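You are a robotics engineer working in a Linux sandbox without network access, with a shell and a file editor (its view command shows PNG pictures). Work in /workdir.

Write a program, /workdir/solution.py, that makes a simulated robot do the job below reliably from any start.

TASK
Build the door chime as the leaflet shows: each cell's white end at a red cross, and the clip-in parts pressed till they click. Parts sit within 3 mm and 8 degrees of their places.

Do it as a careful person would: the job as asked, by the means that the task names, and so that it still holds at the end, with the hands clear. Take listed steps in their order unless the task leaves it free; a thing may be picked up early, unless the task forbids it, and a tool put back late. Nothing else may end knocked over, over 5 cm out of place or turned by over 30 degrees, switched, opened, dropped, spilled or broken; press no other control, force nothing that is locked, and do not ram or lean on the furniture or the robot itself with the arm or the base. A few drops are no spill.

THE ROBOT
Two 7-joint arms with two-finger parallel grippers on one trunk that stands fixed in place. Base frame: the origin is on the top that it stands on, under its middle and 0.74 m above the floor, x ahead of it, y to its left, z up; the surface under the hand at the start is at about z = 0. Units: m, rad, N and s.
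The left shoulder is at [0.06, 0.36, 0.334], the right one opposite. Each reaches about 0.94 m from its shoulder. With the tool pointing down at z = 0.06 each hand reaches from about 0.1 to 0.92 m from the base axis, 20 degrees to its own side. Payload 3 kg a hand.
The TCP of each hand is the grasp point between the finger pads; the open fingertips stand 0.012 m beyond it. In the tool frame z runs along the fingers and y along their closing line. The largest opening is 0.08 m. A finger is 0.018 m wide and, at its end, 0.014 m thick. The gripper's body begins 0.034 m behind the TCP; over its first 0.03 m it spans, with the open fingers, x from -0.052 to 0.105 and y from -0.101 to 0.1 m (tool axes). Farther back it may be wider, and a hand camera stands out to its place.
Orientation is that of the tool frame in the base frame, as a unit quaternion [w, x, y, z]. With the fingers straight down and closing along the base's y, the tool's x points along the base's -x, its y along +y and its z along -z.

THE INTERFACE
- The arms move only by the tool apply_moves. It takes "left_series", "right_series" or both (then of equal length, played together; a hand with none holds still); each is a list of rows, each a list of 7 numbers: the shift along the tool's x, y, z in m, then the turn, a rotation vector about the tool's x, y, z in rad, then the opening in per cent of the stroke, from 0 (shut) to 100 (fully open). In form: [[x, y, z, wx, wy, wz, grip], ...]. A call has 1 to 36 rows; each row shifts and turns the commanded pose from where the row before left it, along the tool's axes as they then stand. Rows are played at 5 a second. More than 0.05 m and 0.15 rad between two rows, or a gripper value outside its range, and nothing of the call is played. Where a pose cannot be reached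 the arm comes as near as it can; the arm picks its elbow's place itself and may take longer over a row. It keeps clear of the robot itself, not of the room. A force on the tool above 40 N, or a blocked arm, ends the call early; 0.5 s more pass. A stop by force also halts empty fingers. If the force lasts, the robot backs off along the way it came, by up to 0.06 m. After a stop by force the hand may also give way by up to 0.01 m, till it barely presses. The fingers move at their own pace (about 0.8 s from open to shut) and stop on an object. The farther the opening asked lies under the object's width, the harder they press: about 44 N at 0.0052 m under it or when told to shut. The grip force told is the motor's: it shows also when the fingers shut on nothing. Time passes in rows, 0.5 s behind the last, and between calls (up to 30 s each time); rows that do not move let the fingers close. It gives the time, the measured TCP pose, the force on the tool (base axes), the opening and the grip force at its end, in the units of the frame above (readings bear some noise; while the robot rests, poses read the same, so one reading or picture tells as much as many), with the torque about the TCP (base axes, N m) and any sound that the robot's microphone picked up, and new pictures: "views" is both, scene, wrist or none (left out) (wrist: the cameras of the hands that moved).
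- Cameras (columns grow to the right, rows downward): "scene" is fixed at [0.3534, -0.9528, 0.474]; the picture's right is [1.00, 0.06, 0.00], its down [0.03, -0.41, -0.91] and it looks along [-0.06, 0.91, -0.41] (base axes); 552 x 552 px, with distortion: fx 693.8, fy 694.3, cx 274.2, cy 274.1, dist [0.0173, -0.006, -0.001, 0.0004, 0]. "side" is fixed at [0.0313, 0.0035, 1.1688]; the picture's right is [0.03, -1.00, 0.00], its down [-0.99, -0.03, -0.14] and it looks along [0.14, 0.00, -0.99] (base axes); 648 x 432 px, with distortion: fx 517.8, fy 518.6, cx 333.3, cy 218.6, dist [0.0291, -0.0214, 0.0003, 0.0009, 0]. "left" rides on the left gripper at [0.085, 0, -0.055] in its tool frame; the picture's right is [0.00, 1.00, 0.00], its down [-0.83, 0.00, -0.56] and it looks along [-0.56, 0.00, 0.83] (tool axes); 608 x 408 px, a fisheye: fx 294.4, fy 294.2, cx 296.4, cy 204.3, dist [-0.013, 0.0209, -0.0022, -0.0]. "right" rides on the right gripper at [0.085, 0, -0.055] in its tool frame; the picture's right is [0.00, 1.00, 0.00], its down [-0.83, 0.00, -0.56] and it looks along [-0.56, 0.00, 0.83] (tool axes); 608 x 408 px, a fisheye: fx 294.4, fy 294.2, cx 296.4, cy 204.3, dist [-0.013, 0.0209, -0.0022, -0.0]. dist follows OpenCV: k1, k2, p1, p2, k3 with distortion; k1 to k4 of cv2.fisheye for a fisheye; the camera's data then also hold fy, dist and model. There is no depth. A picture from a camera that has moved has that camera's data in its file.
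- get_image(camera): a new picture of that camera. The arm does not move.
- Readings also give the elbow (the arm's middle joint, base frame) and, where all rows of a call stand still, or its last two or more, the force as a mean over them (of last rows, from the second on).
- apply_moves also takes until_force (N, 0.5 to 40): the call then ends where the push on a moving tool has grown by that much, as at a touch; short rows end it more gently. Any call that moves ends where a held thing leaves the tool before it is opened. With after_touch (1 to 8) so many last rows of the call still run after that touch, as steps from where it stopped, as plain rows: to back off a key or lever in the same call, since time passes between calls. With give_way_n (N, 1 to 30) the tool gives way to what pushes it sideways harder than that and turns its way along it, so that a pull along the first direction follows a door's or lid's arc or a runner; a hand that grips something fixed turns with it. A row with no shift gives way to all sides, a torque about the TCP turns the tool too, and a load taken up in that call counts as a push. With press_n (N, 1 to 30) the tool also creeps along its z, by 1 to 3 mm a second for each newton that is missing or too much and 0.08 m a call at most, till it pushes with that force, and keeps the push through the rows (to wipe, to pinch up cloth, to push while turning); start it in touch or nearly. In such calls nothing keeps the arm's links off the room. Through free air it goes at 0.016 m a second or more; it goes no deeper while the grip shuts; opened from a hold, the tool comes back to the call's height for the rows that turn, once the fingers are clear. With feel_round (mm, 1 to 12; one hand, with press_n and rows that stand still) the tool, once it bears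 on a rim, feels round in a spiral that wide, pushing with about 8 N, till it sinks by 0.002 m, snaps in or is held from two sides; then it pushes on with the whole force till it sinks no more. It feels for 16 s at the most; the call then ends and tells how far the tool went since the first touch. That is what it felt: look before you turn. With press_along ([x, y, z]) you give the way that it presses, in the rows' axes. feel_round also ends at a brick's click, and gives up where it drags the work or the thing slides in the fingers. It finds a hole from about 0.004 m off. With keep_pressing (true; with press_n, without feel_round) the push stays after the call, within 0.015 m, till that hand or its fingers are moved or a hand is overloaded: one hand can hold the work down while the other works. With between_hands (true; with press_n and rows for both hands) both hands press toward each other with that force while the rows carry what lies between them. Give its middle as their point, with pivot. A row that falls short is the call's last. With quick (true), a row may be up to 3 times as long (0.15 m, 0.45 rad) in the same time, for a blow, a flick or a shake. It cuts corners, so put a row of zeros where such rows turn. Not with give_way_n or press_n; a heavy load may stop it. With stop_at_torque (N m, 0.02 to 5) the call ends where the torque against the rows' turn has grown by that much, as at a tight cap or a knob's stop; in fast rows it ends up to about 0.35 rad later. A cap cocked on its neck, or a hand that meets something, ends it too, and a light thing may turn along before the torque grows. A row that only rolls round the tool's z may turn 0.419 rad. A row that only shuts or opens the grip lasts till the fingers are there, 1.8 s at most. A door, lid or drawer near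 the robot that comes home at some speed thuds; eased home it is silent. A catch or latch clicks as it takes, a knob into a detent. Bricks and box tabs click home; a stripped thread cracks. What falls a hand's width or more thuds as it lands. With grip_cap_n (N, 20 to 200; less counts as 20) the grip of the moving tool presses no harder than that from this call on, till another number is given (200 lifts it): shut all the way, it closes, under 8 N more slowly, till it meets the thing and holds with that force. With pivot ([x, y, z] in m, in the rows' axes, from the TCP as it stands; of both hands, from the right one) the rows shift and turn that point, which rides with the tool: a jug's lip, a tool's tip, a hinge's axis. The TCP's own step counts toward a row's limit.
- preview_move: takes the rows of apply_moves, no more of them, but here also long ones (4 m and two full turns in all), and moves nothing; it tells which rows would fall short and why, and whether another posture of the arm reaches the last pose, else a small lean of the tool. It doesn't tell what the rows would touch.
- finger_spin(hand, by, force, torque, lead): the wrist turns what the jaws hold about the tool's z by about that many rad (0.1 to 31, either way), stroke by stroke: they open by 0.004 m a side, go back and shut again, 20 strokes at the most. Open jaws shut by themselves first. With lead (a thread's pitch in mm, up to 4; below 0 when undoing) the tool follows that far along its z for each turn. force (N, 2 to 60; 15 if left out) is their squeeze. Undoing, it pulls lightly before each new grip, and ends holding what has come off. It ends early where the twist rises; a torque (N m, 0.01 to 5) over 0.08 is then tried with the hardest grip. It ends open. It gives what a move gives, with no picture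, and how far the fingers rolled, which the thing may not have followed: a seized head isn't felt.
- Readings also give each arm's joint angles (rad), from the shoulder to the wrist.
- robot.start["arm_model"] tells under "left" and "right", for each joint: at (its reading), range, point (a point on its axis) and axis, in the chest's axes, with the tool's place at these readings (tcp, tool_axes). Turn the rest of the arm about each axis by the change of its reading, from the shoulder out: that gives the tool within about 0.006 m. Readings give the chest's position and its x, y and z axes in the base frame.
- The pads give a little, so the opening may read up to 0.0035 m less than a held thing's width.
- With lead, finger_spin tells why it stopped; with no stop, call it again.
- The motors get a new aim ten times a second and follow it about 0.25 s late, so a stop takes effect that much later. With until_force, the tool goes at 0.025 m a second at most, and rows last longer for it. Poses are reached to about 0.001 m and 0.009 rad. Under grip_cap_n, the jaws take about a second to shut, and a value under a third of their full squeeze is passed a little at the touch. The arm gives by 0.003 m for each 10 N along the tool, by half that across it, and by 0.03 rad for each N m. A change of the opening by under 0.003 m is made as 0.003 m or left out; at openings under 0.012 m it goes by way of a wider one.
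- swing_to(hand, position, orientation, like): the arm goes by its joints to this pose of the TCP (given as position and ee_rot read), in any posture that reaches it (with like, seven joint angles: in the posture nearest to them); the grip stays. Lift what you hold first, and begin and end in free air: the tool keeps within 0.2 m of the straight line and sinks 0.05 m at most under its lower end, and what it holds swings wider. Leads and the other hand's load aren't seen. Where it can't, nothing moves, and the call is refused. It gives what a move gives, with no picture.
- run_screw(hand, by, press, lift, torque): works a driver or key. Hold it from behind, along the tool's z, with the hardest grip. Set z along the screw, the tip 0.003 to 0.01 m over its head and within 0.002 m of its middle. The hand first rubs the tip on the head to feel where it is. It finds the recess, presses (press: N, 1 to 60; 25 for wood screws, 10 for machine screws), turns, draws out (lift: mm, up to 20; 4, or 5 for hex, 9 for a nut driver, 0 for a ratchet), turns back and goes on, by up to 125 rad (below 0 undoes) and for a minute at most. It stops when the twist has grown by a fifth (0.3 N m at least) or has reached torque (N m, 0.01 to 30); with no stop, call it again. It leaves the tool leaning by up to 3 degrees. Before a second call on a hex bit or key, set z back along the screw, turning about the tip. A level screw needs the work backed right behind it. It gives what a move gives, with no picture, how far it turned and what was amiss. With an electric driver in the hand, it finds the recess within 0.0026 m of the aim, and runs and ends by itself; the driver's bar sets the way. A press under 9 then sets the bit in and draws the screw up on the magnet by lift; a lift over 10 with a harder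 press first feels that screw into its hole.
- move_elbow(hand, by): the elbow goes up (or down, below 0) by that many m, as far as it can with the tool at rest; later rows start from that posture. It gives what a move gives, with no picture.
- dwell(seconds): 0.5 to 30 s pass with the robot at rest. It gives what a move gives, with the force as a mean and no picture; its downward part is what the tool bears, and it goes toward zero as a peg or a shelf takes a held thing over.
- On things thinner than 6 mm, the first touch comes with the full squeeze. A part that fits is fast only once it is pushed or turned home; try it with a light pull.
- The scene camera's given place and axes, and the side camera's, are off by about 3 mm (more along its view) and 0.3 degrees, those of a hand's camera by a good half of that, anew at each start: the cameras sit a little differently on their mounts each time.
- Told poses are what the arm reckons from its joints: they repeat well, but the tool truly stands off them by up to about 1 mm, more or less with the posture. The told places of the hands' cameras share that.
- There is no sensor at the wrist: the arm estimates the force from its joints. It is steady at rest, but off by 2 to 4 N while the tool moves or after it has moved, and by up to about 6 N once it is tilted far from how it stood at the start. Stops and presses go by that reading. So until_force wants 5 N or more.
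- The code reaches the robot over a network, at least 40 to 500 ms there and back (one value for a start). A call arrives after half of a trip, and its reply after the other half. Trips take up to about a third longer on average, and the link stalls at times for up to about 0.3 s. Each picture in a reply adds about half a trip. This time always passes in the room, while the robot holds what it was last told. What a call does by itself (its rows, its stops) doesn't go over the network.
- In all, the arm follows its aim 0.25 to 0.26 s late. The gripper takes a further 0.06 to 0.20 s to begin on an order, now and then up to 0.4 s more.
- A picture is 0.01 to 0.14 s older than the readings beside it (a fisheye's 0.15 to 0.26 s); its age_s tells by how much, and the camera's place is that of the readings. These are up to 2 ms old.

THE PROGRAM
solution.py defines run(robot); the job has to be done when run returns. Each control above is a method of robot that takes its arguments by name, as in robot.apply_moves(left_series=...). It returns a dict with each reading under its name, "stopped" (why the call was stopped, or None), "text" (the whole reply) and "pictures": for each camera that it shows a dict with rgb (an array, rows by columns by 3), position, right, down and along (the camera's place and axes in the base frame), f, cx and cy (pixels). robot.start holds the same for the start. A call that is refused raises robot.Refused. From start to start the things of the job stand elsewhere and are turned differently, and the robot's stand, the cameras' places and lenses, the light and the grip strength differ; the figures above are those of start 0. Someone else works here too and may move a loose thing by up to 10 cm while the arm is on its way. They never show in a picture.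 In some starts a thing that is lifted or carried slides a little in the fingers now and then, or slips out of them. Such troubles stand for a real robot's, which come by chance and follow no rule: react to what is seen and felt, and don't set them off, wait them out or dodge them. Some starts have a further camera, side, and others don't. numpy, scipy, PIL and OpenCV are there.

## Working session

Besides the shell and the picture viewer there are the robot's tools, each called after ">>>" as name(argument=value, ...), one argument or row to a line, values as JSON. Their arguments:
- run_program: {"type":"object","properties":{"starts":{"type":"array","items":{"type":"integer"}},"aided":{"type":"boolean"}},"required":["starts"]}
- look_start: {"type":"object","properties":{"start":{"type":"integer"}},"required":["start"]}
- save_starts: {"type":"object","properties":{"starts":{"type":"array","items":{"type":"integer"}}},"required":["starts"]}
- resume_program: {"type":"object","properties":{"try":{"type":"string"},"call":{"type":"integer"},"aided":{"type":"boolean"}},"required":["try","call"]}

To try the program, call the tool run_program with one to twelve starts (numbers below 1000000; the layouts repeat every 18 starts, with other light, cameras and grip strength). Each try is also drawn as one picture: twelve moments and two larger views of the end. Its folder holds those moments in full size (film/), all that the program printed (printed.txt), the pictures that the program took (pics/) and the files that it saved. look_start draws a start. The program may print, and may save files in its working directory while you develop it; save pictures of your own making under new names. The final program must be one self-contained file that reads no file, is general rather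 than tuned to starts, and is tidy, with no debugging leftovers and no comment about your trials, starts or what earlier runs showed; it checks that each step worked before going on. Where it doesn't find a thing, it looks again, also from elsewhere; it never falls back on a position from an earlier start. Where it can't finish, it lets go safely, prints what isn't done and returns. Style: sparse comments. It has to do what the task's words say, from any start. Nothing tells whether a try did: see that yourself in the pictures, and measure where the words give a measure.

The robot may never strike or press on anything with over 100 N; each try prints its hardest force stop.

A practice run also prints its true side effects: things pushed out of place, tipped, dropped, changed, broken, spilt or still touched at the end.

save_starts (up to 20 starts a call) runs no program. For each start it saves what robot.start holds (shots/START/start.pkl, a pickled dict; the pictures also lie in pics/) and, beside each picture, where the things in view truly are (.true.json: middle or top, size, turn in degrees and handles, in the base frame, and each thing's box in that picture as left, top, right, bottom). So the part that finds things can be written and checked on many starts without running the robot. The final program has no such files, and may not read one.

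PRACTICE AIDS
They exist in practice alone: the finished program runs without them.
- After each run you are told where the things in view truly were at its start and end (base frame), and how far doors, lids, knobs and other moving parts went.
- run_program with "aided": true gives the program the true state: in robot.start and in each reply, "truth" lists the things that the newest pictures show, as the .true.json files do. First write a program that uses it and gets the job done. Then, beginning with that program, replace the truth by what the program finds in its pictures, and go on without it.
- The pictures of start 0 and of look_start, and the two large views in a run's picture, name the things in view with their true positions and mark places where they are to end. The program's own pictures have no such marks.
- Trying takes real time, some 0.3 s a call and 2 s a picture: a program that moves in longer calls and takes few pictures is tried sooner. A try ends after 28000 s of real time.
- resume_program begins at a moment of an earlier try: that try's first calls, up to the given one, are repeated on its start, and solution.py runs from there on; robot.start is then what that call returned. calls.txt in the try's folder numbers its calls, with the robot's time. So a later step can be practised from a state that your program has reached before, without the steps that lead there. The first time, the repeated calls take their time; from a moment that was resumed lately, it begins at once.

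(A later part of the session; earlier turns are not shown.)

```bash
cd /workdir; cat src/d_arm.py src/e_room.py src/f_move.py
```

```text
# ---------------------------------------------------------------- the arms' kinematics

LINKS = [frame((length, -np.sin(twist) * offset, np.cos(twist) * offset), rot(twist * EX)) for length, offset, twist in zip(
    (0, 0, 0, 0.0825, -0.0825, 0, 0.088), (0.334, 0, 0.316, 0, 0.384, 0, 0), np.array([0, -1, 1, 1, -1, 1, 1]) * np.pi / 2)]
FLANGE = frame((0, 0, 0.207), rot(np.pi * EZ))
ZERO = np.array([0, 0, 0, 0, 0, np.pi, 0])
STRETCHED, FOLDED = -0.65, -2.84  # The elbow's limit, and the tightest bend at which a swing may end.
DOWN = np.diag([-1.0, 1.0, -1.0])


def spun(angles):
    """Turns about z, as poses."""
    poses = np.zeros(np.shape(angles) + (4, 4)) + np.eye(4)
    poses[..., 0, 0] = poses[..., 1, 1] = np.cos(angles)
    poses[..., 1, 0], poses[..., 0, 1] = np.sin(angles), -np.sin(angles)
    return poses


def twist(angles):
    """Above 0 where the elbow is swung far out or the wrist is turned over."""
    return (np.abs(angles[..., [1, 2, 4]]) - (1.5, 1.6, 1.8)).max(-1)


class Chain:
    """One arm's joints. Angles are those of the link table; readings() gives them as the robot counts them."""

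    def __init__(self, side, model):
        mirror = 1 if side == "right" else -1
        self.base = frame((0.06, -0.36 * mirror, 0))
        self.signs = np.array([mirror, 1, mirror, -1, mirror, -1, mirror])
        self.low, self.high = np.sort(self.angles(np.transpose(model["range"])), 0)
        self.high[3] = STRETCHED

    def angles(self, readings):
        return ZERO + self.signs * np.asarray(readings)

    def readings(self, angles):
        return ((angles - ZERO) * self.signs).tolist()

    def links(self, angles):
        """The poses of the seven links and of the tool."""
        pose, poses, turns = self.base, [], spun(angles)
        for joint, link in enumerate(LINKS):
            pose = pose @ link @ turns[..., joint, :, :]
            poses.append(pose)
        return np.stack(poses + [pose @ FLANGE], -3)

    def outward(self, place):
        return unit((place - self.base[:3, 3]) * [1, 1, 0])

    def slack(self, angles):
        return np.minimum(angles - self.low, self.high - angles).min(-1)

    def postures(self, tool, count=72):
        """All postures that reach a pose of the tool, sampled over the last joint."""
        q7 = np.tile(np.linspace(self.low[6], self.high[6], count), 2)
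        wrist = inverse(self.base) @ tool @ inverse(FLANGE) @ spun(-q7) @ inverse(LINKS[6])
        back = np.einsum("nij,ni->nj", wrist[:, :3, :3], LINKS[0][:3, 3] - wrist[:, :3, 3])
        upper, fore = np.hypot(0.316, 0.0825), np.hypot(0.384, 0.0825)
        with np.errstate(invalid="ignore"):
            inner = np.arccos((upper ** 2 + fore ** 2 - np.sum(back ** 2, 1)) / (2 * upper * fore))
            q4 = inner - np.pi - np.arctan2(0.0825, 0.316) - np.arctan2(0.0825, 0.384)
            forearm = LINKS[2] @ LINKS[3] @ spun(q4) @ LINKS[4]
            shoulder = -np.einsum("nij,ni->nj", forearm[:, :3, :3], forearm[:, :3, 3])
            q6 = np.arctan2(back[:, 0], back[:, 1]) + np.repeat([1, -1], count) * np.arccos(shoulder[:, 2] / np.hypot(*back.T[:2]))
        q6 = (q6 - self.low[5]) % (2 * np.pi) + self.low[5]
        seen = np.einsum("nij,nj->ni", (LINKS[5] @ spun(q6))[:, :3, :3], back) * shoulder[:, :1]
        q5 = -np.arctan2(seen[:, 1], seen[:, 0])
        rest = LINKS[3] @ spun(q4) @ LINKS[4] @ spun(q5) @ LINKS[5] @ spun(q6)
        axes = wrist[:, :3, :3] @ rest[:, :3, :3].transpose(0, 2, 1)
        angles = np.vstack([np.c_[np.arctan2(way * axes[:, 1, 2], way * axes[:, 0, 2]), way * np.arccos(np.clip(axes[:, 2, 2], -1, 1)),
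                                  np.arctan2(way * axes[:, 2, 1], -way * axes[:, 2, 0]), q4, q5, q6, q7] for way in (1, -1)])
        return angles[self.slack(angles) > 0]

    def follow(self, angles, tool):
        """The nearest postures that reach a pose close by."""
        for _ in range(3):
            poses = self.links(angles)
            here, axes = poses[:, 7], poses[:, :7, :3, 2]
            slopes = np.concatenate([np.cross(axes, here[:, None, :3, 3] - poses[:, :7, :3, 3]), axes], 2)
            miss = np.c_[tool[:3, 3] - here[:, :3, 3], 0.5 * np.cross(here[:, :3, :3], tool[None, :3, :3], axis=1).sum(2)]
            pull = np.linalg.solve(slopes.transpose(0, 2, 1) @ slopes + 1e-4 * np.eye(6), miss[..., None])
            angles = angles + (slopes @ pull)[..., 0]
        return angles


# ---------------------------------------------------------------- keeping clear of things

class Boxes:
    """Oriented boxes: their centres, their axes (as rows) and their half sizes."""

    def __init__(self, centres, axes, halves):
        self.centres, self.axes, self.halves = centres, axes, halves

    @staticmethod
    def around(bounds, pose=np.eye(4), margin=0.0):
        bounds = np.array(bounds, float).reshape(-1, 2, 3)
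        return Boxes(apply(pose, bounds.mean(1)), np.tile(pose[:3, :3].T, (len(bounds), 1, 1)), np.ptp(bounds, axis=1) / 2 + margin)

    def __add__(self, other):
        return Boxes(np.r_[self.centres, other.centres], np.r_[self.axes, other.axes], np.r_[self.halves, other.halves])

    def __getitem__(self, which):
        return Boxes(self.centres[which], self.axes[which], self.halves[which])

    def carried(self, poses):
        """The boxes at each of the poses, one set after the other."""
        turns = poses[:, :3, :3].transpose(0, 2, 1)
        return Boxes((self.centres @ turns + poses[:, None, :3, 3]).reshape(-1, 3),
                     (self.axes @ turns[:, None]).reshape(-1, 3, 3), np.tile(self.halves, (len(poses), 1)))

    def distances(self, points):
        local = points @ self.axes.reshape(-1, 3).T - np.einsum("mij,mj->mi", self.axes, self.centres).ravel()
        return np.linalg.norm(np.maximum(np.abs(local).reshape(len(points), -1, 3) - self.halves, 0), axis=-1)

    def lowest(self, up=EZ):
        return self.centres @ up - np.sum(np.abs(self.axes @ up) * self.halves, 1)

    def gaps(self, other):
        """For each box, a lower bound on its distance from the other boxes, up to 4 cm."""
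        gaps = np.full(len(self.centres), 0.04)
        near = other.distances(self.centres) - np.linalg.norm(self.halves, axis=1)[:, None] < 0.04
        mine, theirs = np.nonzero(near)
        a, b = self[mine], other[theirs]
        axes = np.concatenate([a.axes, b.axes, unit(np.cross(a.axes[:, :, None], b.axes[:, None]) + 1e-6).reshape(-1, 9, 3)], 1)
        reach = sum(np.abs(axes @ boxes.axes.transpose(0, 2, 1)) @ boxes.halves[..., None] for boxes in (a, b))
        np.minimum.at(gaps, mine, (np.abs(axes @ (b.centres - a.centres)[..., None]) - reach).max(1)[:, 0])
        return gaps


@functools.lru_cache(64)
def hand_boxes(opening):
    half = opening / 2 / MM
    bounds = [((-30, -104, -105), (30, 104, -34)), ((-52, -18, -82), (0, 18, -44)),
              ((0, -20, -88), (75, 20, -55)), ((70, -22, -85), (99, 22, -49))]
    for side in (1, -1):
        for width, inner, outer, back, tip in ((9, 0, 14.2, 4, 12.3), (9.5, 0, 17, -3, 4), (11, 0, 22, -13, -3), (12, 3, 29, -34, -13)):
            bounds.append(((-width, side * (half + inner), back), (width, side * (half + outer), tip)))
    return Boxes.around(np.array(bounds) * MM)


# The arm as spheres: link (from the shoulder out), place on that link, radius.
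SPHERES = np.array([
    (0, 0, -80, 0, 62), (0, 0, -30, 0, 62), (0, 0, 0, -120, 62), (0, 0, 0, -170, 62),
    (1, 0, 0, 30, 62), (1, 0, 0, 80, 62), (1, 0, -120, 0, 62), (1, 0, -170, 0, 62),
    (2, 0, 0, -60, 55), (2, 0, 0, -100, 62), (2, 80, 60, 0, 57), (2, 80, 20, 0, 57),
    (3, 0, 0, 20, 57), (3, 0, 0, 60, 57), (3, -80, 95, 0, 62), (3, -80, 60, 0, 57),
    (4, 0, 0, -220, 62), (4, 0, 50, -180, 52), (4, 0, 80, -130, 38), (4, 0, 88, -70, 38), (4, 0, 35, 0, 58), (4, 0, 75, 0, 58),
    (5, 0, 0, 0, 60), (5, 85, 30, 0, 52), (5, 85, -10, 0, 52), (6, 0, 0, 75, 48), (6, 42, 42, 80, 28), (6, 42, -42, 80, 28)])
SPHERE_LINKS, RADII = SPHERES[:, 0], SPHERES[:, 4] * MM


def column(place, radius, height):
    spoke = Boxes.around([((-radius, -0.414 * radius, 0), (radius, 0.414 * radius, height))])
    return spoke.carried(np.array([frame(place, yawed(yaw)) for yaw in np.radians([0, 45, 90, 135])]))


TRUNK = Boxes.around([((-0.15, -0.028, 0.084), (0.066, 0.028, 0.1)), ((-0.025, -0.025, 0), (0.025, 0.025, 1.2))]
                     + [((-0.1, y - 0.095, 0), (0.075, y + 0.095, 0.06)) for y in (0.36, -0.36)])
TRUNK = sum([column((0.06, y, 0), *size) for y in (0.36, -0.36) for size in ((0.078, 0.06), (0.066, 0.14))], TRUNK + column((0, 0, 0), 0.047, 0.07))


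def spheres(links):
    links = links[:, SPHERE_LINKS]
    return np.einsum("nsij,sj->nsi", links[..., :3, :3], SPHERES[:, 1:4] * MM) + links[..., :3, 3]


def way_out(pose):
    """The way in which a tool gets into the open: up, or away from an arm's base where it is close to one."""
    away = min((pose[:3, 3] - (0.06, y, pose[2, 3]) for y in (0.36, -0.36)), key=np.linalg.norm)
    return unit(unit(away) + 0.4 * EZ) if np.linalg.norm(away) < 0.23 and pose[2, 3] < 0.25 else EZ


class Room:
    """What one arm has to keep clear of: small things in detail and in bulk, large things, and the other arm.

    A plan keeps more in hand than the move needs: slack at the joints' ends, and spare room round the links."""

    def __init__(self, chain, detail, bulk, large, other_links, planning):
        self.chain, self.other = chain, spheres(other_links[None])[0]
        self.slack, self.spare = (0.07, 0.01) if planning else (0.035, 0.006)
        large = large + TRUNK + hand_boxes(0.08)[:4].carried(other_links[None, 7])
        large = Boxes(large.centres, large.axes, large.halves + 5 * MM)
        self.detail, self.bulk = detail + large, bulk + large

    def tool_gaps(self, tools, boxes):
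        boxes = boxes.carried(tools)
        return np.minimum(boxes.gaps(self.detail), boxes.lowest()).reshape(len(tools), -1).min(1)

    def arm_gaps(self, angles, hand):
        """For each posture, the spare room between the links and things, and between the arm and the robot itself."""
        links = self.chain.links(angles)
        centres, count = spheres(links), len(angles)
        outer, inner = SPHERE_LINKS >= 2, SPHERE_LINKS <= 1
        moving = centres[:, outer]
        things = np.minimum(self.bulk.distances(moving.reshape(-1, 3)).min(1).reshape(count, -1), moving[..., 2]) - RADII[outer]
        other = np.linalg.norm(centres[:, 4:, None] - self.other, axis=-1) - RADII[4:, None] - RADII - 0.01
        own = np.linalg.norm(centres[:, -10:, None] - centres[:, None, inner], axis=-1) - RADII[-10:, None] - RADII[inner]
        around = np.concatenate([centres[:, inner], np.broadcast_to(self.other, centres.shape)], 1)
        local = (around - links[:, None, 7, :3, 3]) @ links[:, 7, :3, :3]
        tool = hand.distances(local.reshape(-1, 3)).min(1).reshape(count, -1) - np.r_[RADII[inner], RADII]
        robot = np.min([gaps.reshape(count, -1).min(1) for gaps in (other, own, tool)], 0)
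        return np.c_[things.min(1), robot] - self.spare


# ---------------------------------------------------------------- moving an arm

BERTH = 0.028
HOME = np.array([0, -0.45, 0, -2.35, 0, 1.9, 0])


class Trouble(Exception):
    """A step did not go as planned."""


def line(start, end, step=0.015, turn=0.07, extra_roll=0.0, bulge=(0, 0, 0), ease=False):
    """Poses from start (left out) to end; the roll about the tool's z may go the long way round."""
    *_, z, w = Rotation.from_matrix(start[:3, :3].T @ end[:3, :3]).as_quat(canonical=True)
    roll = 2 * np.arctan2(z, w) + extra_roll
    lean = Rotation.from_matrix(start[:3, :3].T @ end[:3, :3] @ rot(-roll * EZ)).as_rotvec()
    shift = end[:3, 3] - start[:3, 3]
    length = max((np.linalg.norm(shift) + 4 * np.linalg.norm(bulge)) / step, np.hypot(np.linalg.norm(lean), roll) / turn)
    count = int(length * (1.6 if ease else 1)) + 1
    shares = np.arange(1, count + 1) / count
    if ease:
        shares = (1 - np.cos(np.pi * shares)) / 2
    poses = np.tile(np.eye(4), (count, 1, 1))
    poses[:, :3, :3] = start[:3, :3] @ rot(np.outer(shares, lean)) @ rot(np.outer(shares, roll * EZ))
    poses[:, :3, 3] = start[:3, 3] + np.outer(shares, shift) + np.outer(4 * shares * (1 - shares), bulge)
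    return poses


def trace(room, starts, poses, hand, jump=0.3):
    """Follows the poses from each posture, as the robot's controller does; tells how many poses each one gets through."""
    chain, angles, path = room.chain, starts, []
    for pose in poses:
        angles = chain.follow(angles, pose)
        path.append(angles)
    path = np.stack(path, 1)
    slack = np.minimum(room.slack, chain.slack(starts) - 0.01)[:, None]
    least = np.minimum(0, room.arm_gaps(starts, hand) - MM)[:, None].repeat(len(poses), 1)
    fine = (chain.slack(path) > slack) & (np.abs(np.diff(path, axis=1, prepend=starts[:, None])).max(2) < jump)
    fine = np.logical_and.accumulate(fine, 1)
    if fine.any():
        fine[fine] = np.all(room.arm_gaps(path[fine], hand) > least[fine], 1)
    return path, np.logical_and.accumulate(fine, 1).sum(1)


def way_clear(room, start, way, length, boxes):
    """Poses along that way, as far as the boxes touch nothing and end no more hemmed in than they began."""
    poses = line(start, shifted(start, length * way))
    first, *gaps = room.tool_gaps(np.concatenate([start[None], poses]), boxes)
    gaps = np.array(gaps[:np.argmin(np.r_[gaps, -1] > min(0, first - MM))])
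    return poses[:np.max(np.flatnonzero(gaps > min(0.025, first - MM)), initial=-1) + 1]


def way_into_open(chain, pose, elbow):
    """The direction and the length of a move after which the arm can swing."""
    if way_out(pose)[2] == 1 and elbow < FOLDED + 0.04:
        return unit(chain.outward(pose[:3, 3]) + EZ), 0.13
    return way_out(pose), 0.09


def entries(room, goal, rise, hand, near=HOME, easy=False, every=3):
    """Postures in the open from which the arm can go to the rise above the goal, and straight down to it.

    easy: only such as are neither twisted nor close to the robot itself, and only if there are several."""
    chain = room.chain
    angles = chain.postures(goal)
    usual = np.abs(angles[:, 4]) < 1.8
    if angles[usual, 3].min(initial=0) < chain.low[3] + 0.05:  # Among these postures the arm would drift to its elbow's stop.
        angles = angles[~usual]
    angles = angles[(chain.slack(angles) > room.slack + 0.04) & ~(easy & (twist(angles) > 0))]
    if not len(angles) or (easy and hand.carried(goal[None]).gaps(TRUNK).min() < BERTH + 5 * MM):
        return []
    hover = shifted(goal, rise * EZ)
    upward = line(goal, hover)
    if room.tool_gaps(upward, hand).min() <= 0:
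        return []
    poses = np.concatenate([upward, way_clear(room, hover, *way_into_open(chain, hover, angles[:, 3].min()), hand)])
    gaps = room.arm_gaps(angles, hand)
    costs = (np.abs(angles - near) + np.abs(angles - HOME) * [1, 0, 2, 0, 1, 0, 0.3]).sum(1)
    costs -= 8 * np.minimum(chain.slack(angles), 0.3) + 80 * np.minimum(gaps, (0.04, 0.06)).sum(1)
    roomy = np.all(gaps > (6 * MM, BERTH), 1) & (twist(angles) <= 0)
    for chosen in [roomy, ~roomy & (gaps.min(1) > 0)][:2 - easy]:
        starts = angles[chosen][np.argsort(costs[chosen])[::every]]
        if len(starts):
            paths, counts = trace(room, starts, poses, hand, 0.15)
            enough = max(len(upward), counts.max() - 2)
            ends = [path[count - 1] for path, count in zip(paths, counts) if count >= enough]
            ends = [end for end in ends if end[3] > FOLDED and not (easy and twist(end) > 0)]
            if len(ends) > easy:
                return ends
    return []


def joint_route(room, start, goals, hand, load, random, direct=True):
    """Postures to swing through, found by growing trees from both ends."""
    chain, goals = room.chain, goals[::len(goals) // 6 + 1]
    ends = np.array([start, goals[0]])
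    gaps = np.r_[room.tool_gaps(chain.links(ends)[:, 7], load).min(), room.arm_gaps(ends, hand).min(0)]
    margin, *least = np.min([(0.03, 0.01, BERTH + 0.01), 0.8 * gaps, gaps - 2 * MM], 0)
    ceiling = max(chain.links(ends)[:, 7, 2, 3].max() + 0.05, 0.65)

    def free(first, second):
        path = np.linspace(first, second, int(np.abs(second - first).max() / 0.05) + 2)
        tools = chain.links(path)[:, 7]
        return tools[:, 2, 3].max() < ceiling and np.all(room.arm_gaps(path, hand) > least) and room.tool_gaps(tools, load).min() > margin

    for goal in goals[:3 * direct]:
        if free(start, goal):
            return [goal]
    trees = [[[start]], [[goal] for goal in goals]]
    for attempt in range(1000):
        side = attempt % 2
        branch = trees[side][int(random.random() ** 2 * len(trees[side]))]
        aim = np.where(random.random(7) < 0.5, HOME, trees[1 - side][0][0]) + random.normal(0, 0.4, 7)
        share = random.uniform(0, 0.7, 7) * (1 if attempt < 60 else random.uniform(0.1, 1))
        via = np.clip(branch[-1] + share * (aim - branch[-1]), chain.low + 0.1, chain.high - 0.1)
        via[3] = max(via[3], FOLDED)
        if not free(branch[-1], via):
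            continue
        trees[side].append(branch + [via])
        for other in sorted(trees[1 - side], key=lambda other: np.abs(other[-1] - via).max())[:2]:
            if free(via, other[-1]):
                route = branch + [via] + other[::-1]
                return (route[::-1] if side else route)[1:]
    return None


class Arm:
    """One arm: its readings, its camera, and moves that keep clear of a room."""

    def __init__(self, robot, side):
        self.robot, self.side = robot, side
        self.chain = Chain(side, robot.start["arm_model"][side])
        self.mount = CAMERA
        self.parking = np.array([0.9 if side == "left" else -0.9, -0.45, 0, -2.2, 0, 1.75, 0])
        self.opening, self.held, self.clicked = 0.08, None, False
        self.random = np.random.default_rng(0)
        self.take(robot.start)

    def take(self, reply):
        def reading(name):
            return np.array(reply[f"{self.side}_{name}"], float)
        self.pose = frame(reading("position"), Rotation.from_quat(np.roll(reading("ee_rot"), -1)).as_matrix())
        self.angles, self.width = self.chain.angles(reading("joint angles")), float(reading("width"))
        heard = str(reply.get("heard"))
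        self.clicked = (self.clicked or "snap" in heard or "click" in heard) and "pop" not in heard
        return reply

    def parked(self):
        return gap(self.pose, self.chain.links(self.parking)[7])[0] < 0.03

    def strain(self, places):
        return np.abs(np.linalg.norm(places[..., :2] - self.chain.base[:2, 3], axis=-1) - 0.43)

    def boxes(self):
        """The hand, and the hand with what it holds."""
        hand = hand_boxes(max(self.width, self.opening))
        return hand, hand + Boxes.around(self.held.kind.shape.bounds, self.held.in_hand) if self.held else hand

    def series(self, poses):
        """The rows that take the tool through the poses."""
        grip = float(np.clip(self.opening / 0.08, 0, 1)) * 100
        steps = [step_between(np.eye(4), inverse(last) @ pose) for last, pose in zip([self.pose, *poses], poses)]
        return [[*step.round(6).tolist(), grip] for step in steps]

    def play(self, poses, look=False, **options):
        """Takes the tool through the poses, and stops where the robot stops it; look: with a picture at the end."""
        rows = self.series(list(poses) + look * [poses[-1]])
        for first in range(0, len(rows), 36):
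            views = "wrist" if look and first + 36 >= len(rows) else "none"
            try:
                reply = self.take(self.robot.apply_moves(**{f"{self.side}_series": rows[first:first + 36]}, views=views, **options))
            except self.robot.Refused as refusal:
                raise Trouble(f"the {self.side} arm cannot make that move: {refusal}") from None
            if reply["stopped"]:
                break
        return reply

    def glide(self, poses, look=False, **options):
        reply = self.play(poses, look, **options)
        if reply["stopped"]:
            raise Trouble(f"the {self.side} arm stopped: {reply['stopped']}")
        return self.view(reply) if look else None

    def view(self, reply):
        return View(reply["pictures"][self.side], self.pose, self.width, self.mount)

    def rise(self, height, opening=None, look=False):
        """Goes straight up, after the fingers have gone to that opening."""
        poses = list(line(self.pose, shifted(self.pose, height * EZ), 0.03, ease=True))
        if opening is not None:
            self.opening, poses = opening, [self.pose] + poses
        return self.glide(poses, look)

    def leave(self, opening):
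        """Opens the fingers and draws them back along themselves."""
        self.opening = opening
        self.glide([self.pose, *line(self.pose, self.pose @ frame(-0.09 * EZ), 0.03, ease=True)])

    def draw_back(self):
        """Goes up and then toward the shoulder, away from whatever stands at the back of the table."""
        high = shifted(self.pose, max(0.36 - self.pose[2, 3], 0) * EZ)
        inward = (self.chain.base[:3, 3] - high[:3, 3]) * [1, 1, 0]
        back = shifted(high, inward * np.clip((0.46 - high[0, 3]) / inward[0], 0, 1))
        self.glide([*line(self.pose, high, 0.03), *line(high, back, 0.04)])

    def swing(self, angles, stride=0.9):
        for posture in np.linspace(self.angles, angles, int(np.abs(angles - self.angles).max() / stride) + 2)[1:]:
            tool = self.chain.links(posture)[7]
            try:
                reply = self.take(self.robot.swing_to(
                    hand=self.side, position=tool[:3, 3].tolist(), like=self.chain.readings(posture),
                    orientation=np.roll(Rotation.from_matrix(tool[:3, :3]).as_quat(), 1).tolist()))
            except self.robot.Refused as refusal:
                note('   refused', self.side, self.angles.round(2).tolist(), posture.round(2).tolist(), refusal)
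                return stride > 0.3 and self.swing(angles, stride / 2)
            if reply["stopped"]:
                raise Trouble(f"the {self.side} arm stopped: {reply['stopped']}")
        return True

    def preview(self, poses):
        """What the robot itself says about going through the poses."""
        try:
            return self.robot.preview_move(**{f"{self.side}_series": self.series(poses)})["text"]
        except self.robot.Refused as refusal:
            return str(refusal)

    def straight_way(self, room, hover, goal):
        """Poses that lead to the hover without a change of posture, and leave the way down to the goal open."""
        hand, load = self.boxes()
        margin = min(0.015, 0.8 * room.tool_gaps(np.array([self.pose, hover]), load).min())
        outward = self.chain.outward((self.pose[:3, 3] + hover[:3, 3]) / 2)
        for step, up, out in ((0.045, 0, 0), (0.02, 0, 0), (0.045, 0.04, 0), (0.045, 0.1, 0.04), (0.045, 0.05, 0.12)):
            for extra_roll in (0, 2 * np.pi, -2 * np.pi):
                poses = line(self.pose, hover, step, 3.1 * step, extra_roll, up * EZ + out * outward, ease=True)
                if len(poses) > 68 or room.tool_gaps(poses, load).min() <= margin:
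                    continue
                whole = np.concatenate([poses, line(hover, goal)])
                (path,), (count,) = trace(room, self.angles[None], whole, hand)
                if count < len(whole) or (twist(path).max() > 0.2 and gap(self.pose, hover)[0] > 0.11):
                    continue
                poses = poses if self.held and len(poses) < 36 else poses[::-2][::-1]
                near_base = min(way_out(pose)[2] for pose in whole) < 1 or room.arm_gaps(path, hand)[:, 1].min() < BERTH
                if not near_base or "fall short" not in self.preview([*poses, goal]):
                    return poses
                note('   preview', self.preview([*poses, goal]))
        return None

    def back_off(self, room, way, length):
        """Goes that way as far as there is room, up to the length."""
        hand, load = self.boxes()
        poses = way_clear(room, self.pose, way, length, load)
        count = trace(room, self.angles[None], poses, hand)[1][0] if len(poses) > 1 else 0
        if count > 1:
            self.glide(line(self.pose, poses[count - 1], 0.03, ease=True))

    def swing_clear(self, room, goals):
        """Gets the tool into the open and swings to one of the postures; where the robot refuses that, by another route."""
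        for level in (0.19, 0.3, 0.4, 0.4) if goals else ():
            way, length = way_into_open(self.chain, self.pose, self.angles[3])
            if way[2] < 1:
                self.back_off(room, way, length)
            self.back_off(room, EZ, np.clip(level - self.pose[2, 3], 0, 0.15))
            route = joint_route(room, self.angles, goals, *self.boxes(), self.random, direct=level < 0.4)
            if route and all(self.swing(posture) for posture in route):
                return
        raise Trouble(f"no way for the {self.side} arm")

    def travel(self, room, goal, rise=0.0):
        """Goes to a pose the rise above the goal, in a posture from which the goal can be reached; gives the view there."""
        hover = shifted(goal, rise * EZ)
        for attempt in range(4):
            way = None if attempt else self.straight_way(room, hover, goal)
            if way is None:
                postures = entries(room, goal, rise, self.boxes()[0], self.angles, every=1)
                self.swing_clear(room, postures[attempt * len(postures) // 4:])
                way = self.straight_way(room, hover, goal)
            if way is not None:
                view = self.glide(way, look=True, quick=True)
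                if np.dot(gap(self.pose, hover), (1, 0.2)) < 0.012:
                    return view
        raise Trouble(f"no way for the {self.side} arm")

    def lower(self, goal, force=7.0, slowly=0.0):
        """Goes over the goal and down to it, the last stretch slowly, unless it meets something."""
        height = self.pose[2, 3] - goal[2, 3]
        over, low = (shifted(goal, min(rest, height) * EZ) for rest in (max(height - 0.01, slowly), slowly))
        stretches = [(self.pose, over, 0.005), (over, low, 0.005), (low, goal, 0.0017)]
        poses = [pose for start, end, step in stretches if max(gap(start, end)) > 1e-5 for pose in line(start, end, step, 0.03)]
        reply = self.play(poses or [goal], until_force=force)
        if self.held and "left the tool" in str(reply["stopped"]):
            raise Trouble(f"the {self.held.kind.name} has slipped out of the fingers")
```

```bash
cd /workdir; cat src/g_grips.py src/h_bench.py src/i_plan.py
```

```text
# ---------------------------------------------------------------- ways to hold a part

AXES = [sign * axis for axis in np.eye(3) for sign in (1, -1)]
PAD = np.stack(np.meshgrid(np.linspace(-8, 8, 7), 0, np.linspace(-4, 11.5, 11)), -1).reshape(-1, 3) * MM
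SKEWS = sorted(itertools.product((0, 20, -20, -28, 35, -35, 44, 52), (0, 15, -15, 30, -30, 37, -37), (0, 9, -9, 18, -18)),
               key=lambda skew: np.abs(skew) @ (0.3, 1, 2.5))


def squared(kind, pose, across):
    """What becomes of the tool's pose in a part's frame when the pads shut and turn the part square to themselves."""
    squaring = Rotation.align_vectors([across], [pose[:3, 1]])[0].as_matrix()
    offset = squaring @ (pose[:3, 3] - kind.centre)
    return frame(kind.centre + offset - across * (offset @ across), squaring @ pose[:3, :3])


def span(kind, across, axes):
    """The opening at which pads that stand askew to a part first meet it."""
    x, y, z = np.abs(across @ axes)
    return 2 * kind.body @ np.abs(across) / y + 0.018 * x + 0.008 * z


class Grip:
    """A pose of the tool in a part's frame, the part's axis between the pads, its width there, and how far to open for it."""

    def __init__(self, kind, pose, across, opening):
        self.pose, self.across, self.shut = pose, across, squared(kind, pose, across)
        self.width, self.span, self.opening = 2 * kind.body @ np.abs(across), span(kind, across, pose[:3, :3]), min(opening, 0.08)
        self.least = max(self.width - 4 * MM, 0.5 * MM)


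def up_axis(pose):
    return max(AXES, key=lambda axis: pose[2, :3] @ axis)


def tool_axes(closing, back):
    return np.c_[np.cross(back, closing), closing, -back]


def best_hold(kind, across, axes, ups, play):
    """The grip with these tool axes that has the most pad on the part and keeps the hand off the table under each up axis."""
    half, slant, width = kind.body @ np.abs(across), across @ axes[:, 1], span(kind, across, axes)
    steps = np.stack(np.meshgrid(np.arange(-14, 15, 1.5), 0, np.arange(-30, 5)), -1).reshape(-1, 3) * MM @ axes.T
    steps -= np.outer((steps + 0.008 * axes[:, 2]) @ across / slant, axes[:, 1])
    hand = hand_boxes(min(width + play, 0.08))
    for up in ups:
        steps = steps[(kind.centre + steps) @ up + hand.lowest(axes.T @ up).min() > (kind.shape.corners @ up).min() + 1.8 * MM]
    pads = steps[:, None] + PAD @ axes.T
    faces = np.array([pads + ((side * half - pads @ across) / slant)[..., None] * axes[:, 1] for side in (1, -1)])
    overlap = np.all(np.abs(faces) <= kind.body + 1e-6, (0, 3)).mean(1)
    own = Boxes.around(kind.shape.bounds)
    for index in np.argsort(4 * np.linalg.norm(steps, axis=1) - overlap):
        if overlap[index] < 0.2 or width > 0.074:
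            break
        pose = frame(kind.centre + steps[index], axes)
        if hand_boxes(width + 6 * MM).carried(pose[None]).gaps(own).min() > 1.4 * MM:
            return Grip(kind, pose, across, width + play)
    return None


@functools.cache
def turning_grips(kind, up, new_up):
    """Grips that pick a part up with one axis up and put it down with another; the tool leans between the two."""
    up, new_up = np.array(up), np.array(new_up)
    grips = [best_hold(kind, across, tool_axes(across, np.cos(lean) * up + np.sin(lean) * new_up), (up, new_up), 0.012)
             for lean in np.radians([35, 55, 45]) for across in AXES if abs(up @ new_up) + abs(across @ up) + abs(across @ new_up) < 0.5]
    grips = [grip for grip in grips if grip]
    return turning_grips(kind.foot, tuple(up), tuple(new_up)) if kind.foot and not grips else grips


@functools.cache
def shifting_grips(kind, up, skew):
    """Grips that only move a part; skew: the tool's lean, and how far it is turned and tipped against the part's sides."""
    up, (lean, turn, tip) = np.array(up), np.radians(skew)
    grips = [best_hold(kind, across, rot(turn * up) @ rot(tip * np.cross(across, up)) @ rot(lean * across) @ tool_axes(across, up), (up,), 0.009)
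             for across in AXES if abs(across @ up) < 0.5]
    return [grip for grip in grips if grip]


def table_grips(kind, up, new_up):
    if up @ new_up < 0.5:
        return turning_grips(kind, tuple(up), tuple(new_up))
    return (grip for skew in SKEWS for grip in shifting_grips(kind, tuple(up), skew))


@functools.cache
def turns_needed(kind, up, limit=2):
    """How many quarter turns stand a part up; 9 if there is no way."""
    if up[2] > 0.5:
        return 0
    if limit == 0 or not any(rest @ twin[:3, :3] @ up > 0.5 for rest in kind.rests for twin in kind.twins):
        return 9
    return min([1 + turns_needed(kind, tuple(axis), limit - 1) for axis in AXES if turning_grips(kind, up, tuple(axis))] + [9])


def edge_grips(kind, pose, asides, dips=(6 * MM,)):
    """Grips on the long edges of a bar that lies flat, aside from its middle; the fingertips dip past it, or down to the table."""
    for dip, opening, aside, across in itertools.product(dips, (0.04, 0.033), asides, (EZ, -EZ)):
        tips = frame(kind.centre, tool_axes(across, EY)) @ frame(aside * EX)
        depth = np.clip((pose @ tips)[2, 3] + MM, 2.5 * MM, dip)
        yield Grip(kind, tips @ frame((depth - FINGERTIP) * EZ), across, opening)


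@functools.cache
def seat_grips(kind):
    """Grips from straight above for putting a part in. A bar is taken so that the camera sees its near end."""
    across, width = np.eye(3)[kind.seat_axis], 2 * kind.body[kind.seat_axis]
    asides = (0, 3 * MM, -3 * MM) if kind is MOUNT else (kind.body[0] - 0.075,) if kind in BARS else (0,)
    return [Grip(kind, frame(kind.seat_height * EZ, tool_axes(sign * across, EZ)) @ frame(aside * EX), sign * across, width + 0.012)
            for aside in asides for sign in (1, -1)]


# ---------------------------------------------------------------- what is where

class Part:
    """A loose part. checked: seen from close by; sigma: how its pose may vary; jammed: it stands too high in its seat.

    in_hand: its pose in the holding tool's frame; shown: that pose as the hand's camera last had it."""

    def __init__(self, kind, pose, sigma=ON_TABLE):
        self.kind, self.pose, self.sigma = kind, pose, sigma
        self.checked, self.jammed, self.setbacks = False, False, 0
        self.in_hand = self.shown = None

    @property
    def centre(self):
        return apply(self.pose, self.kind.centre)

    @property
    def on_edge(self):
        """Whether it is a bar that stands upright, as in its rack."""
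        return self.kind in BARS and self.pose[2, 2] > 0.9

    @property
    def fallen(self):
        return self.kind in BARS and not self.on_edge

    def headroom(self, tool):
        """How far a tool has to rise from that pose for its fingers to be clear of the part."""
        return max(RISE, apply(self.pose, self.kind.shape.corners)[:, 2].max() + 0.03 - tool[2, 3])

    def distance(self, place):
        return bulk_box(self.kind.shape, self.pose).distances(place[None]).min()


def bulk_box(shape, pose, margin=0.0):
    return Boxes.around([(shape.corners.min(0), shape.corners.max(0))], pose, margin)


def leaflet_boxes(pose):
    """The leaflet's sloping front, its back, and the wall behind the table; before it is found, wherever these may be."""
    if pose is None:
        return Boxes.around([((0.42, -2, 0), (1.5, 2, 0.27)), ((0.69, -2, 0), (1.5, 2, 2))])
    slope = pose @ frame(axes=rot(np.arctan2(265, 145) * EX))
    return (Boxes.around([((-0.21, 0, -0.05), (0.21, 0.302, 0))], slope)
            + Boxes.around([((-0.21, 0.06, 0), (0.21, 0.195, 0.1)), ((-0.21, 0.1, 0), (0.21, 0.195, 0.17))], pose)
            + Boxes.around([((0.11, -2, 0), (0.5, 2, 2))], frame(apply(pose, (0, 0.0965, 0)))))


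def holder_boxes(part):
    """The tray under a cell, or the rack under a bar."""
    if part.kind is CELL:
        return Boxes.around([((-0.045, -0.02, -TRAY_FLOOR), (0.045, 0.02, 0.006))], part.pose)
    return Boxes.around([((x - 0.009, -0.027, -RACK_FLOOR), (x + 0.009, 0.027, 0.009)) for x in (0.05, -0.05)], part.pose)


class Bench:
    """All that is known about the things on the table."""

    def __init__(self, robot):
        self.arms = [Arm(robot, side) for side in ("left", "right")]
        self.plate = self.leaflet = self.free = self.last_aim = None
        self.last_seen, self.refuted = {}, []
        self.loose, self.seated, self.holders = [], [], []
        self.clutter = [Boxes.around([((0.1, -2, 0), (1.5, 2, 0.06))])]

    def built(self):
        return [] if self.plate is None else [(PLATE, self.plate)] + [(kind.shape, self.plate @ seat) for kind, seat in self.seated]

    def scene(self, without=None):
        """The (shape, pose) of each known thing."""
        things = self.built() + [(part.kind.shape, part.pose) for part in self.loose if part is not without]
        things += [(arm.held.kind.shape, arm.pose @ arm.held.in_hand) for arm in self.arms if arm.held and arm.held is not without]
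        return things + ([] if self.leaflet is None else [(LEAFLET, self.leaflet)])

    def room(self, arm, without=None, planning=False):
        detail = bulk = sum(self.holders + self.clutter, Boxes.around([]))
        other = self.other(arm)
        things = [(shape, pose, 0.0) for shape, pose in self.built()]
        things += [(other.held.kind.shape, other.pose @ other.held.in_hand, 3 * MM)] if other.held else []
        things += [(part.kind.shape, part.pose, (1 if part.checked else 3) * MM) for part in self.loose if part is not without]
        for shape, pose, margin in things:
            detail, bulk = detail + Boxes.around(shape.bounds, pose, margin), bulk + bulk_box(shape, pose, margin)
        return Room(arm.chain, detail, bulk, leaflet_boxes(self.leaflet), other.chain.links(other.parking if planning else other.angles), planning)

    def other(self, arm):
        return self.arms[1 - self.arms.index(arm)]

    def arms_for(self, place):
        """The arms, the one that works more easily at that place first."""
        return sorted(self.arms, key=lambda arm: arm.strain(place) + 0.08 * arm.parked())

    def spots(self, room, near):
        """Free places on the table at which to put a part down: the handiest first, then two that suit both arms."""
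        clearance = room.bulk.distances(self.free + 0.02 * EZ).min(1)
        least, most = np.sort([arm.strain(self.free) for arm in self.arms], 0)
        cramped = np.maximum(0.2 - TRUNK.distances(self.free + 0.02 * EZ).min(1), 0) - np.minimum(clearance, 0.13)
        spots = []
        for count, costs in ((6, least + 0.4 * np.linalg.norm(self.free - near, axis=1)), (8, most)):
            for index in np.argsort(costs + 3 * cramped):
                if clearance[index] > 0.06 and len(spots) < count and all(np.linalg.norm(self.free[index] - spot) > 0.12 for spot in spots):
                    spots.append(self.free[index])
        return spots

    def missing(self):
        """The kinds of which fewer parts are known than the chime has."""
        known = [part.kind for part in self.loose + [arm.held for arm in self.arms if arm.held]] + [kind for kind, _ in self.seated]
        return [kind for kind, count in KIT.items() if known.count(kind) < count]

    def clearances(self, places, parts=()):
        """How far places on the table are from the robot, the leaflet, the plate and those parts; 0 if out of reach."""
        boxes = TRUNK + leaflet_boxes(self.leaflet) + bulk_box(PLATE, self.plate)
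        boxes = sum([bulk_box(part.kind.shape, part.pose) for part in parts], boxes)
        near = (np.linalg.norm(places - self.plate[:3, 3], axis=-1) < 0.8) & (places[..., 0] > 0.03)
        clearances = np.zeros(near.shape)
        for box in range(len(boxes.centres)):
            distances = boxes[[box]].distances(places[near] * [1, 1, 0] + 0.01 * EZ)[:, 0]
            clearances[near] = np.minimum(clearances[near], distances) if box else distances
        return clearances

    def chart_table(self, views):
        """Finds the parts, what holds them, the other things that stand about, and the free places."""
        self.clutter = []
        self.notice_bars(views)
        self.notice(views)
        self.holders = [holder_boxes(part) for part in self.loose if part.kind is CELL or part.on_edge]
        chart = table_chart()
        wood, shown = bare(views, chart.points, [(LEAFLET, self.leaflet)])
        self.clutter = find_clutter(chart, shown & ~wood & (self.clearances(chart.points, self.loose) > 0.015))
        free = chart.morph(chart.morph(wood, cv2.MORPH_CLOSE, 0.024), cv2.MORPH_ERODE, 0.1)
        free &= (np.linalg.norm(chart.points - self.plate[:3, 3], axis=-1) < 0.62) & (chart.points[..., 0] > 0.1)
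        self.free = chart.points[::10, ::10][free[::10, ::10]]

    def misleads(self, places):
        """Whether a closer look has twice found nothing there."""
        return np.sum([np.linalg.norm((places - other)[..., :2], axis=-1) < 0.035 for other in self.refuted], 0) > 1

    def notice_bars(self, views):
        """Adds the bars that the views show standing in their rack."""
        for kind in BARS:
            chart = table_chart(RACK_FLOOR + 2 * kind.body[2])
            allowed = (self.clearances(chart.points, self.loose) > 0.02) & (np.linalg.norm(chart.points - self.plate[:3, 3], axis=-1) < 0.65)
            score, top = find_top(views, kind, chart, np.arange(0, 180, 1.5), [(LEAFLET, self.leaflet)], allowed)
            if score > 0.35:
                self.loose.append(Part(kind, top @ under_top(kind)))

    def worth_a_look(self, places):
        """Where on the table a fallen bar may lie."""
        x, y, _ = np.moveaxis(places - self.plate[:3, 3], -1, 0)
        return (np.abs(y) < 0.66) & (x < 0.45) & (places[..., 0] > 0) & ~self.misleads(places)

    def notice_fallen_bar(self, view, kind, near):
        score, middle = spot_bar(view, kind, near, self.scene(), self.worth_a_look)
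        note('spot', score, middle[:3, 3], np.arctan2(middle[1, 0], middle[0, 0]) / DEG)
        if score > 0.55:
            self.loose.append(Part(kind, flattened(kind, middle @ frame(-kind.centre)), ASKEW))

    def gone(self, view, part):
        points = apply(part.pose, part.kind.centre + part.kind.body * (np.indices((5, 5, 5)).reshape(3, -1).T - 2) / 3)
        sights, pixels = points - view.pose[:3, 3], view.project(points)
        depth, behind, _ = view.render(unit(sights), self.scene(part))
        seen = view.covers(pixels) & (behind != UNKNOWN) & (depth > np.linalg.norm(sights, axis=1))
        columns, rows = np.round(pixels[seen]).astype(int).T
        own = np.isin(view.paints[rows, columns], part.kind.shape.paint)
        return seen.mean() > 0.7 and np.linalg.norm(sights[0]) < 0.45 and own.mean() < 0.04

    def on_plate(self, place):
        return bulk_box(PLATE, self.plate).distances(place[None] * [1, 1, 0] + MM * EZ).min() == 0

    def supports(self, kind, place):
        """The heights at which a part may lie there, each with how level it then lies."""
        foot = place[None] * [1, 1, 0]
        if self.on_plate(place):
            return [(floor, ASKEW) for floor in (2 * MM, PLATE_TOP + 3 * MM, PLATE_TOP + 15 * MM, PLATE_TOP + 30 * MM)]
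        in_tray = kind is CELL and (not self.holders or any(holder.distances(foot).min() == 0 for holder in self.holders))
        return [(TRAY_FLOOR * in_tray, ON_TABLE), (4 * MM, ASKEW)]

    def recognise(self, views, paint, place, without=None):
        """The sighting of a part of that paint which explains the views best, or None."""
        sightings = []
        for kind in [kind for kind in KIT if kind.paint == paint]:
            for floor, sigma in self.supports(kind, place):
                if not any(sighting.kind is kind and sighting.quality > 0.7 for sighting in sightings):
                    sighting = identify(views, kind, place, self.scene(without), floor, sigma, without and without.pose)
                    sightings += [sighting] if sighting and sighting.good() else []
        return max(sightings, key=lambda sighting: sighting.worth, default=None)

    def notice(self, views, anything=False):
        """Forgets the parts that the views show to be gone, and adds those that they show anew: the missing ones, or any."""
        def wanted():
            return [kind for kind in KIT if kind not in BARS and (anything or kind in self.missing())]
        self.loose = [part for part in self.loose if part.kind in BARS or not any(self.gone(view, part) for view in views)]
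        hints, tried = [], []
        for view in views if wanted() else []:
            expected = view.expected(self.scene())
            for kind in wanted():
                fallen = [np.unique(kind.shape.paint)] * (kind in self.last_seen)
                hints += [(distance, place, kind.paint, view) for paints in [[kind.paint], *fallen] for distance, place in blobs(view, kind, paints, expected)]
        for distance, place, paint, view in sorted(hints, key=lambda hint: (hint[2] == GREY, hint[0])):
            taken = [TRUNK] + [bulk_box(part.kind.shape, part.pose, 7 * MM) for part in self.loose if paint in (part.kind.paint, GREY)]
            taken += self.clutter if distance > 0.25 else []
            if (paint not in [kind.paint for kind in wanted()] or np.linalg.norm(place - self.plate[:3, 3]) > 0.7 or self.misleads(place)
                    or any(boxes.distances(place[None]).min() < 5 * MM for boxes in taken)
                    or any(seen is view and np.linalg.norm(place - other) < 0.01 for other, seen in tried)):
                continue
            tried.append((place, view))
            sighting = self.recognise([view], paint, place)
            if sighting and (paint in [kind.paint for kind in self.missing()] or (sighting.sigma is ON_TABLE and sighting.quality > 0.7)):
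                self.loose.append(Part(sighting.kind, sighting.pose, sighting.sigma))


# ---------------------------------------------------------------- planning a part's way to its place

RISE = 0.05
YAWS = np.arange(0, 360, 30) * DEG


class Move:
    """One pick and one put: the arm, its grip, and the part's pose afterwards (seat: that pose on the plate).

    then: the move of the other arm, if that takes the part over instead."""

    def __init__(self, arm, grip, pose, seat=None, then=None):
        self.arm, self.grip, self.pose, self.seat, self.then = arm, grip, pose, seat, then


class Planner:
    """Finds moves for a part. shunned: (arm, tool pose) pairs that are not to be used; easy: in easy postures only."""

    def __init__(self, bench, part, shunned=(), easy=False):
        self.bench, self.part, self.kind, self.shunned, self.easy = bench, part, part.kind, shunned, easy
        self.rooms = {arm: bench.room(arm, part, planning=True) for arm in bench.arms}
        self.reached, self.planned, self.last_moves = {}, {}, []
        self.spots = bench.spots(self.rooms[bench.arms[0]], part.centre)

    def reaches(self, arm, tool, opening, margin=1.5 * MM, easy=True):
        room, hand = self.rooms[arm], hand_boxes(opening)
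        key = (arm.side, tool.round(4).tobytes(), opening)
        if hand.carried(tool[None]).gaps(room.detail).min() < margin:
            return False
        if any(arm is other and np.dot(gap(tool, pose), (1, 0.05)) < 0.01 for other, pose in self.shunned):
            return False
        if key not in self.reached:
            self.reached[key] = (len(self.reached) < (400 if self.easy else 1500) and len(entries(room, tool, RISE, hand, easy=easy and self.easy)) > 0
                                 and (way_out(tool)[2] == 1 or self.bench.allows(arm, tool)))
        return self.reached[key]

    def grasps(self, arm, pose, grip):
        """Whether the arm gets at the part in that pose, with nothing else between the fingers."""
        tool = pose @ grip.pose
        fingers = hand_boxes(grip.span + MM) + hand_boxes(grip.least)[4::4]
        return fingers.carried(tool[None]).gaps(self.rooms[arm].detail).min() > 0 and self.reaches(arm, tool, grip.opening)

    def seatings(self, place):
        """The ways to hold the part in its seat; where the hand has no room for that, it goes in a little tipped."""
        plate = self.bench.plate
        for tips in ((0,), (6, -6, 9, -9)):
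            moves = [Move(arm, grip, plate @ seat, seat) for tip in tips for grip in seat_grips(self.kind)
                     for arm in self.bench.arms_for(plate[:3, 3])
                     for seat in [place @ twin @ frame(axes=rot(tip * DEG * EX)) for twin in self.kind.twins]
                     if self.reaches(arm, shifted(plate @ seat @ grip.pose, self.kind.let_go * EZ), grip.width + 4 * MM, 0.5 * MM, False)]
            if moves:
                break
        return moves

    def first_move(self, pose, spare):
        """spare: how many moves may come before the seating."""
        key = (pose.round(4).tobytes(), spare)
        if key not in self.planned:
            upright = pose[2, 2] > (0.9 if self.kind in BARS else 0.95)
            last = (move for move in self.last_moves if upright and self.grasps(move.arm, pose, move.grip))
            ups = sorted((up for up in AXES if turns_needed(self.kind, tuple(up)) < spare),
                         key=lambda up: (turns_needed(self.kind, tuple(up)), self.kind.body @ np.abs(up)))
            staged = (move for up in ups for move in self.stagings(pose, up) if self.first_move(move.pose, spare - 1))
            self.planned[key] = next(itertools.chain(last, staged), None)
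        return self.planned[key]

    def stagings(self, pose, new_up):
        """Moves to a free spot on the table that leave the part with that axis up."""
        picks = ((arm, grip) for grip in table_grips(self.kind, up_axis(pose), new_up) for arm in self.bench.arms_for(pose[:3, 3])
                 if self.grasps(arm, pose, grip))
        for arm, grip in itertools.islice(picks, 3):
            for target in self.puts(arm, pose @ grip.pose, grip.shut, grip.opening, new_up):
                yield Move(arm, grip, target)

    def puts(self, arm, tool, hold, opening, up):
        """Poses on the table at which the arm can put the part down; hold: the tool's pose in the part's frame."""
        for spot in sorted(self.spots, key=lambda spot: arm.strain(spot) > 0.25):
            for target in sorted([self.kind.resting(up, yaw, spot) for yaw in YAWS], key=lambda target: gap(tool, target @ hold)[1]):
                clear = bulk_box(self.kind.shape, target).gaps(self.rooms[arm].detail).min() > 8 * MM
                if clear and self.reaches(arm, target @ hold, opening, 8 * MM):
                    yield target

    def passings(self, pose):
        """Moves in which one arm lifts a flat bar near an end, for the other arm to take it by its faces and seat it."""
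        grips = list(edge_grips(self.kind, pose, (0.062, 0.073, self.kind.body[0] - 0.009))) if abs(pose[2, 2]) < 0.25 else []
        return (Move(giver, grip, move.pose, then=move) for move in self.last_moves for giver in [self.bench.other(move.arm)]
                for grip in grips if self.grasps(giver, pose, grip))

    def layings(self):
        """Moves that take a bar from above, however it leans, and lay it down where it can be passed from hand to hand."""
        kind, pose = self.kind, self.part.pose
        flat, dip = flattened(kind, pose), kind.body[2] * abs(pose[2, 2]) + 5 * MM
        asides = sorted(np.arange(0.005 - kind.body[0], kind.body[0], 0.01), key=abs)
        for grip in edge_grips(kind, flat, asides, (dip, 3.5 * MM)):
            grip.least = 0.5 * MM if abs(pose[2, 2]) > 0.25 else grip.least
            for arm in self.bench.arms_for(flat[:3, 3]):
                if self.grasps(arm, flat, grip):
                    depth = -apply(grip.pose, FINGERTIP * EZ)[1]
                    for target in self.puts(arm, flat @ grip.pose, shifted(grip.pose, depth * EY), grip.opening, EY):
                        if any(self.passings(target)):
                            self.part.pose = flat
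                            yield Move(arm, grip, shifted(target, depth * EZ))

    def toward(self, place):
        """The first of the fewest moves that stand the part up and bring it to that place on the plate, or None."""
        self.last_moves = self.seatings(place)
        least = turns_needed(self.kind, tuple(up_axis(self.part.pose)))
        spares = range(least, min(least + 3, 5)) if self.last_moves and not self.part.fallen else ()
        moves = filter(None, (self.first_move(self.part.pose, spare) for spare in spares))
        if self.kind in BARS and self.last_moves and not (self.part.on_edge and self.part.sigma is ON_TABLE):
            moves = itertools.chain(moves, self.passings(self.part.pose), self.layings())
        return next(moves, None)

    def aside(self):
        """A move that only takes the part out of the way, or None."""
        return next(self.stagings(self.part.pose, up_axis(self.part.pose)), None)
```

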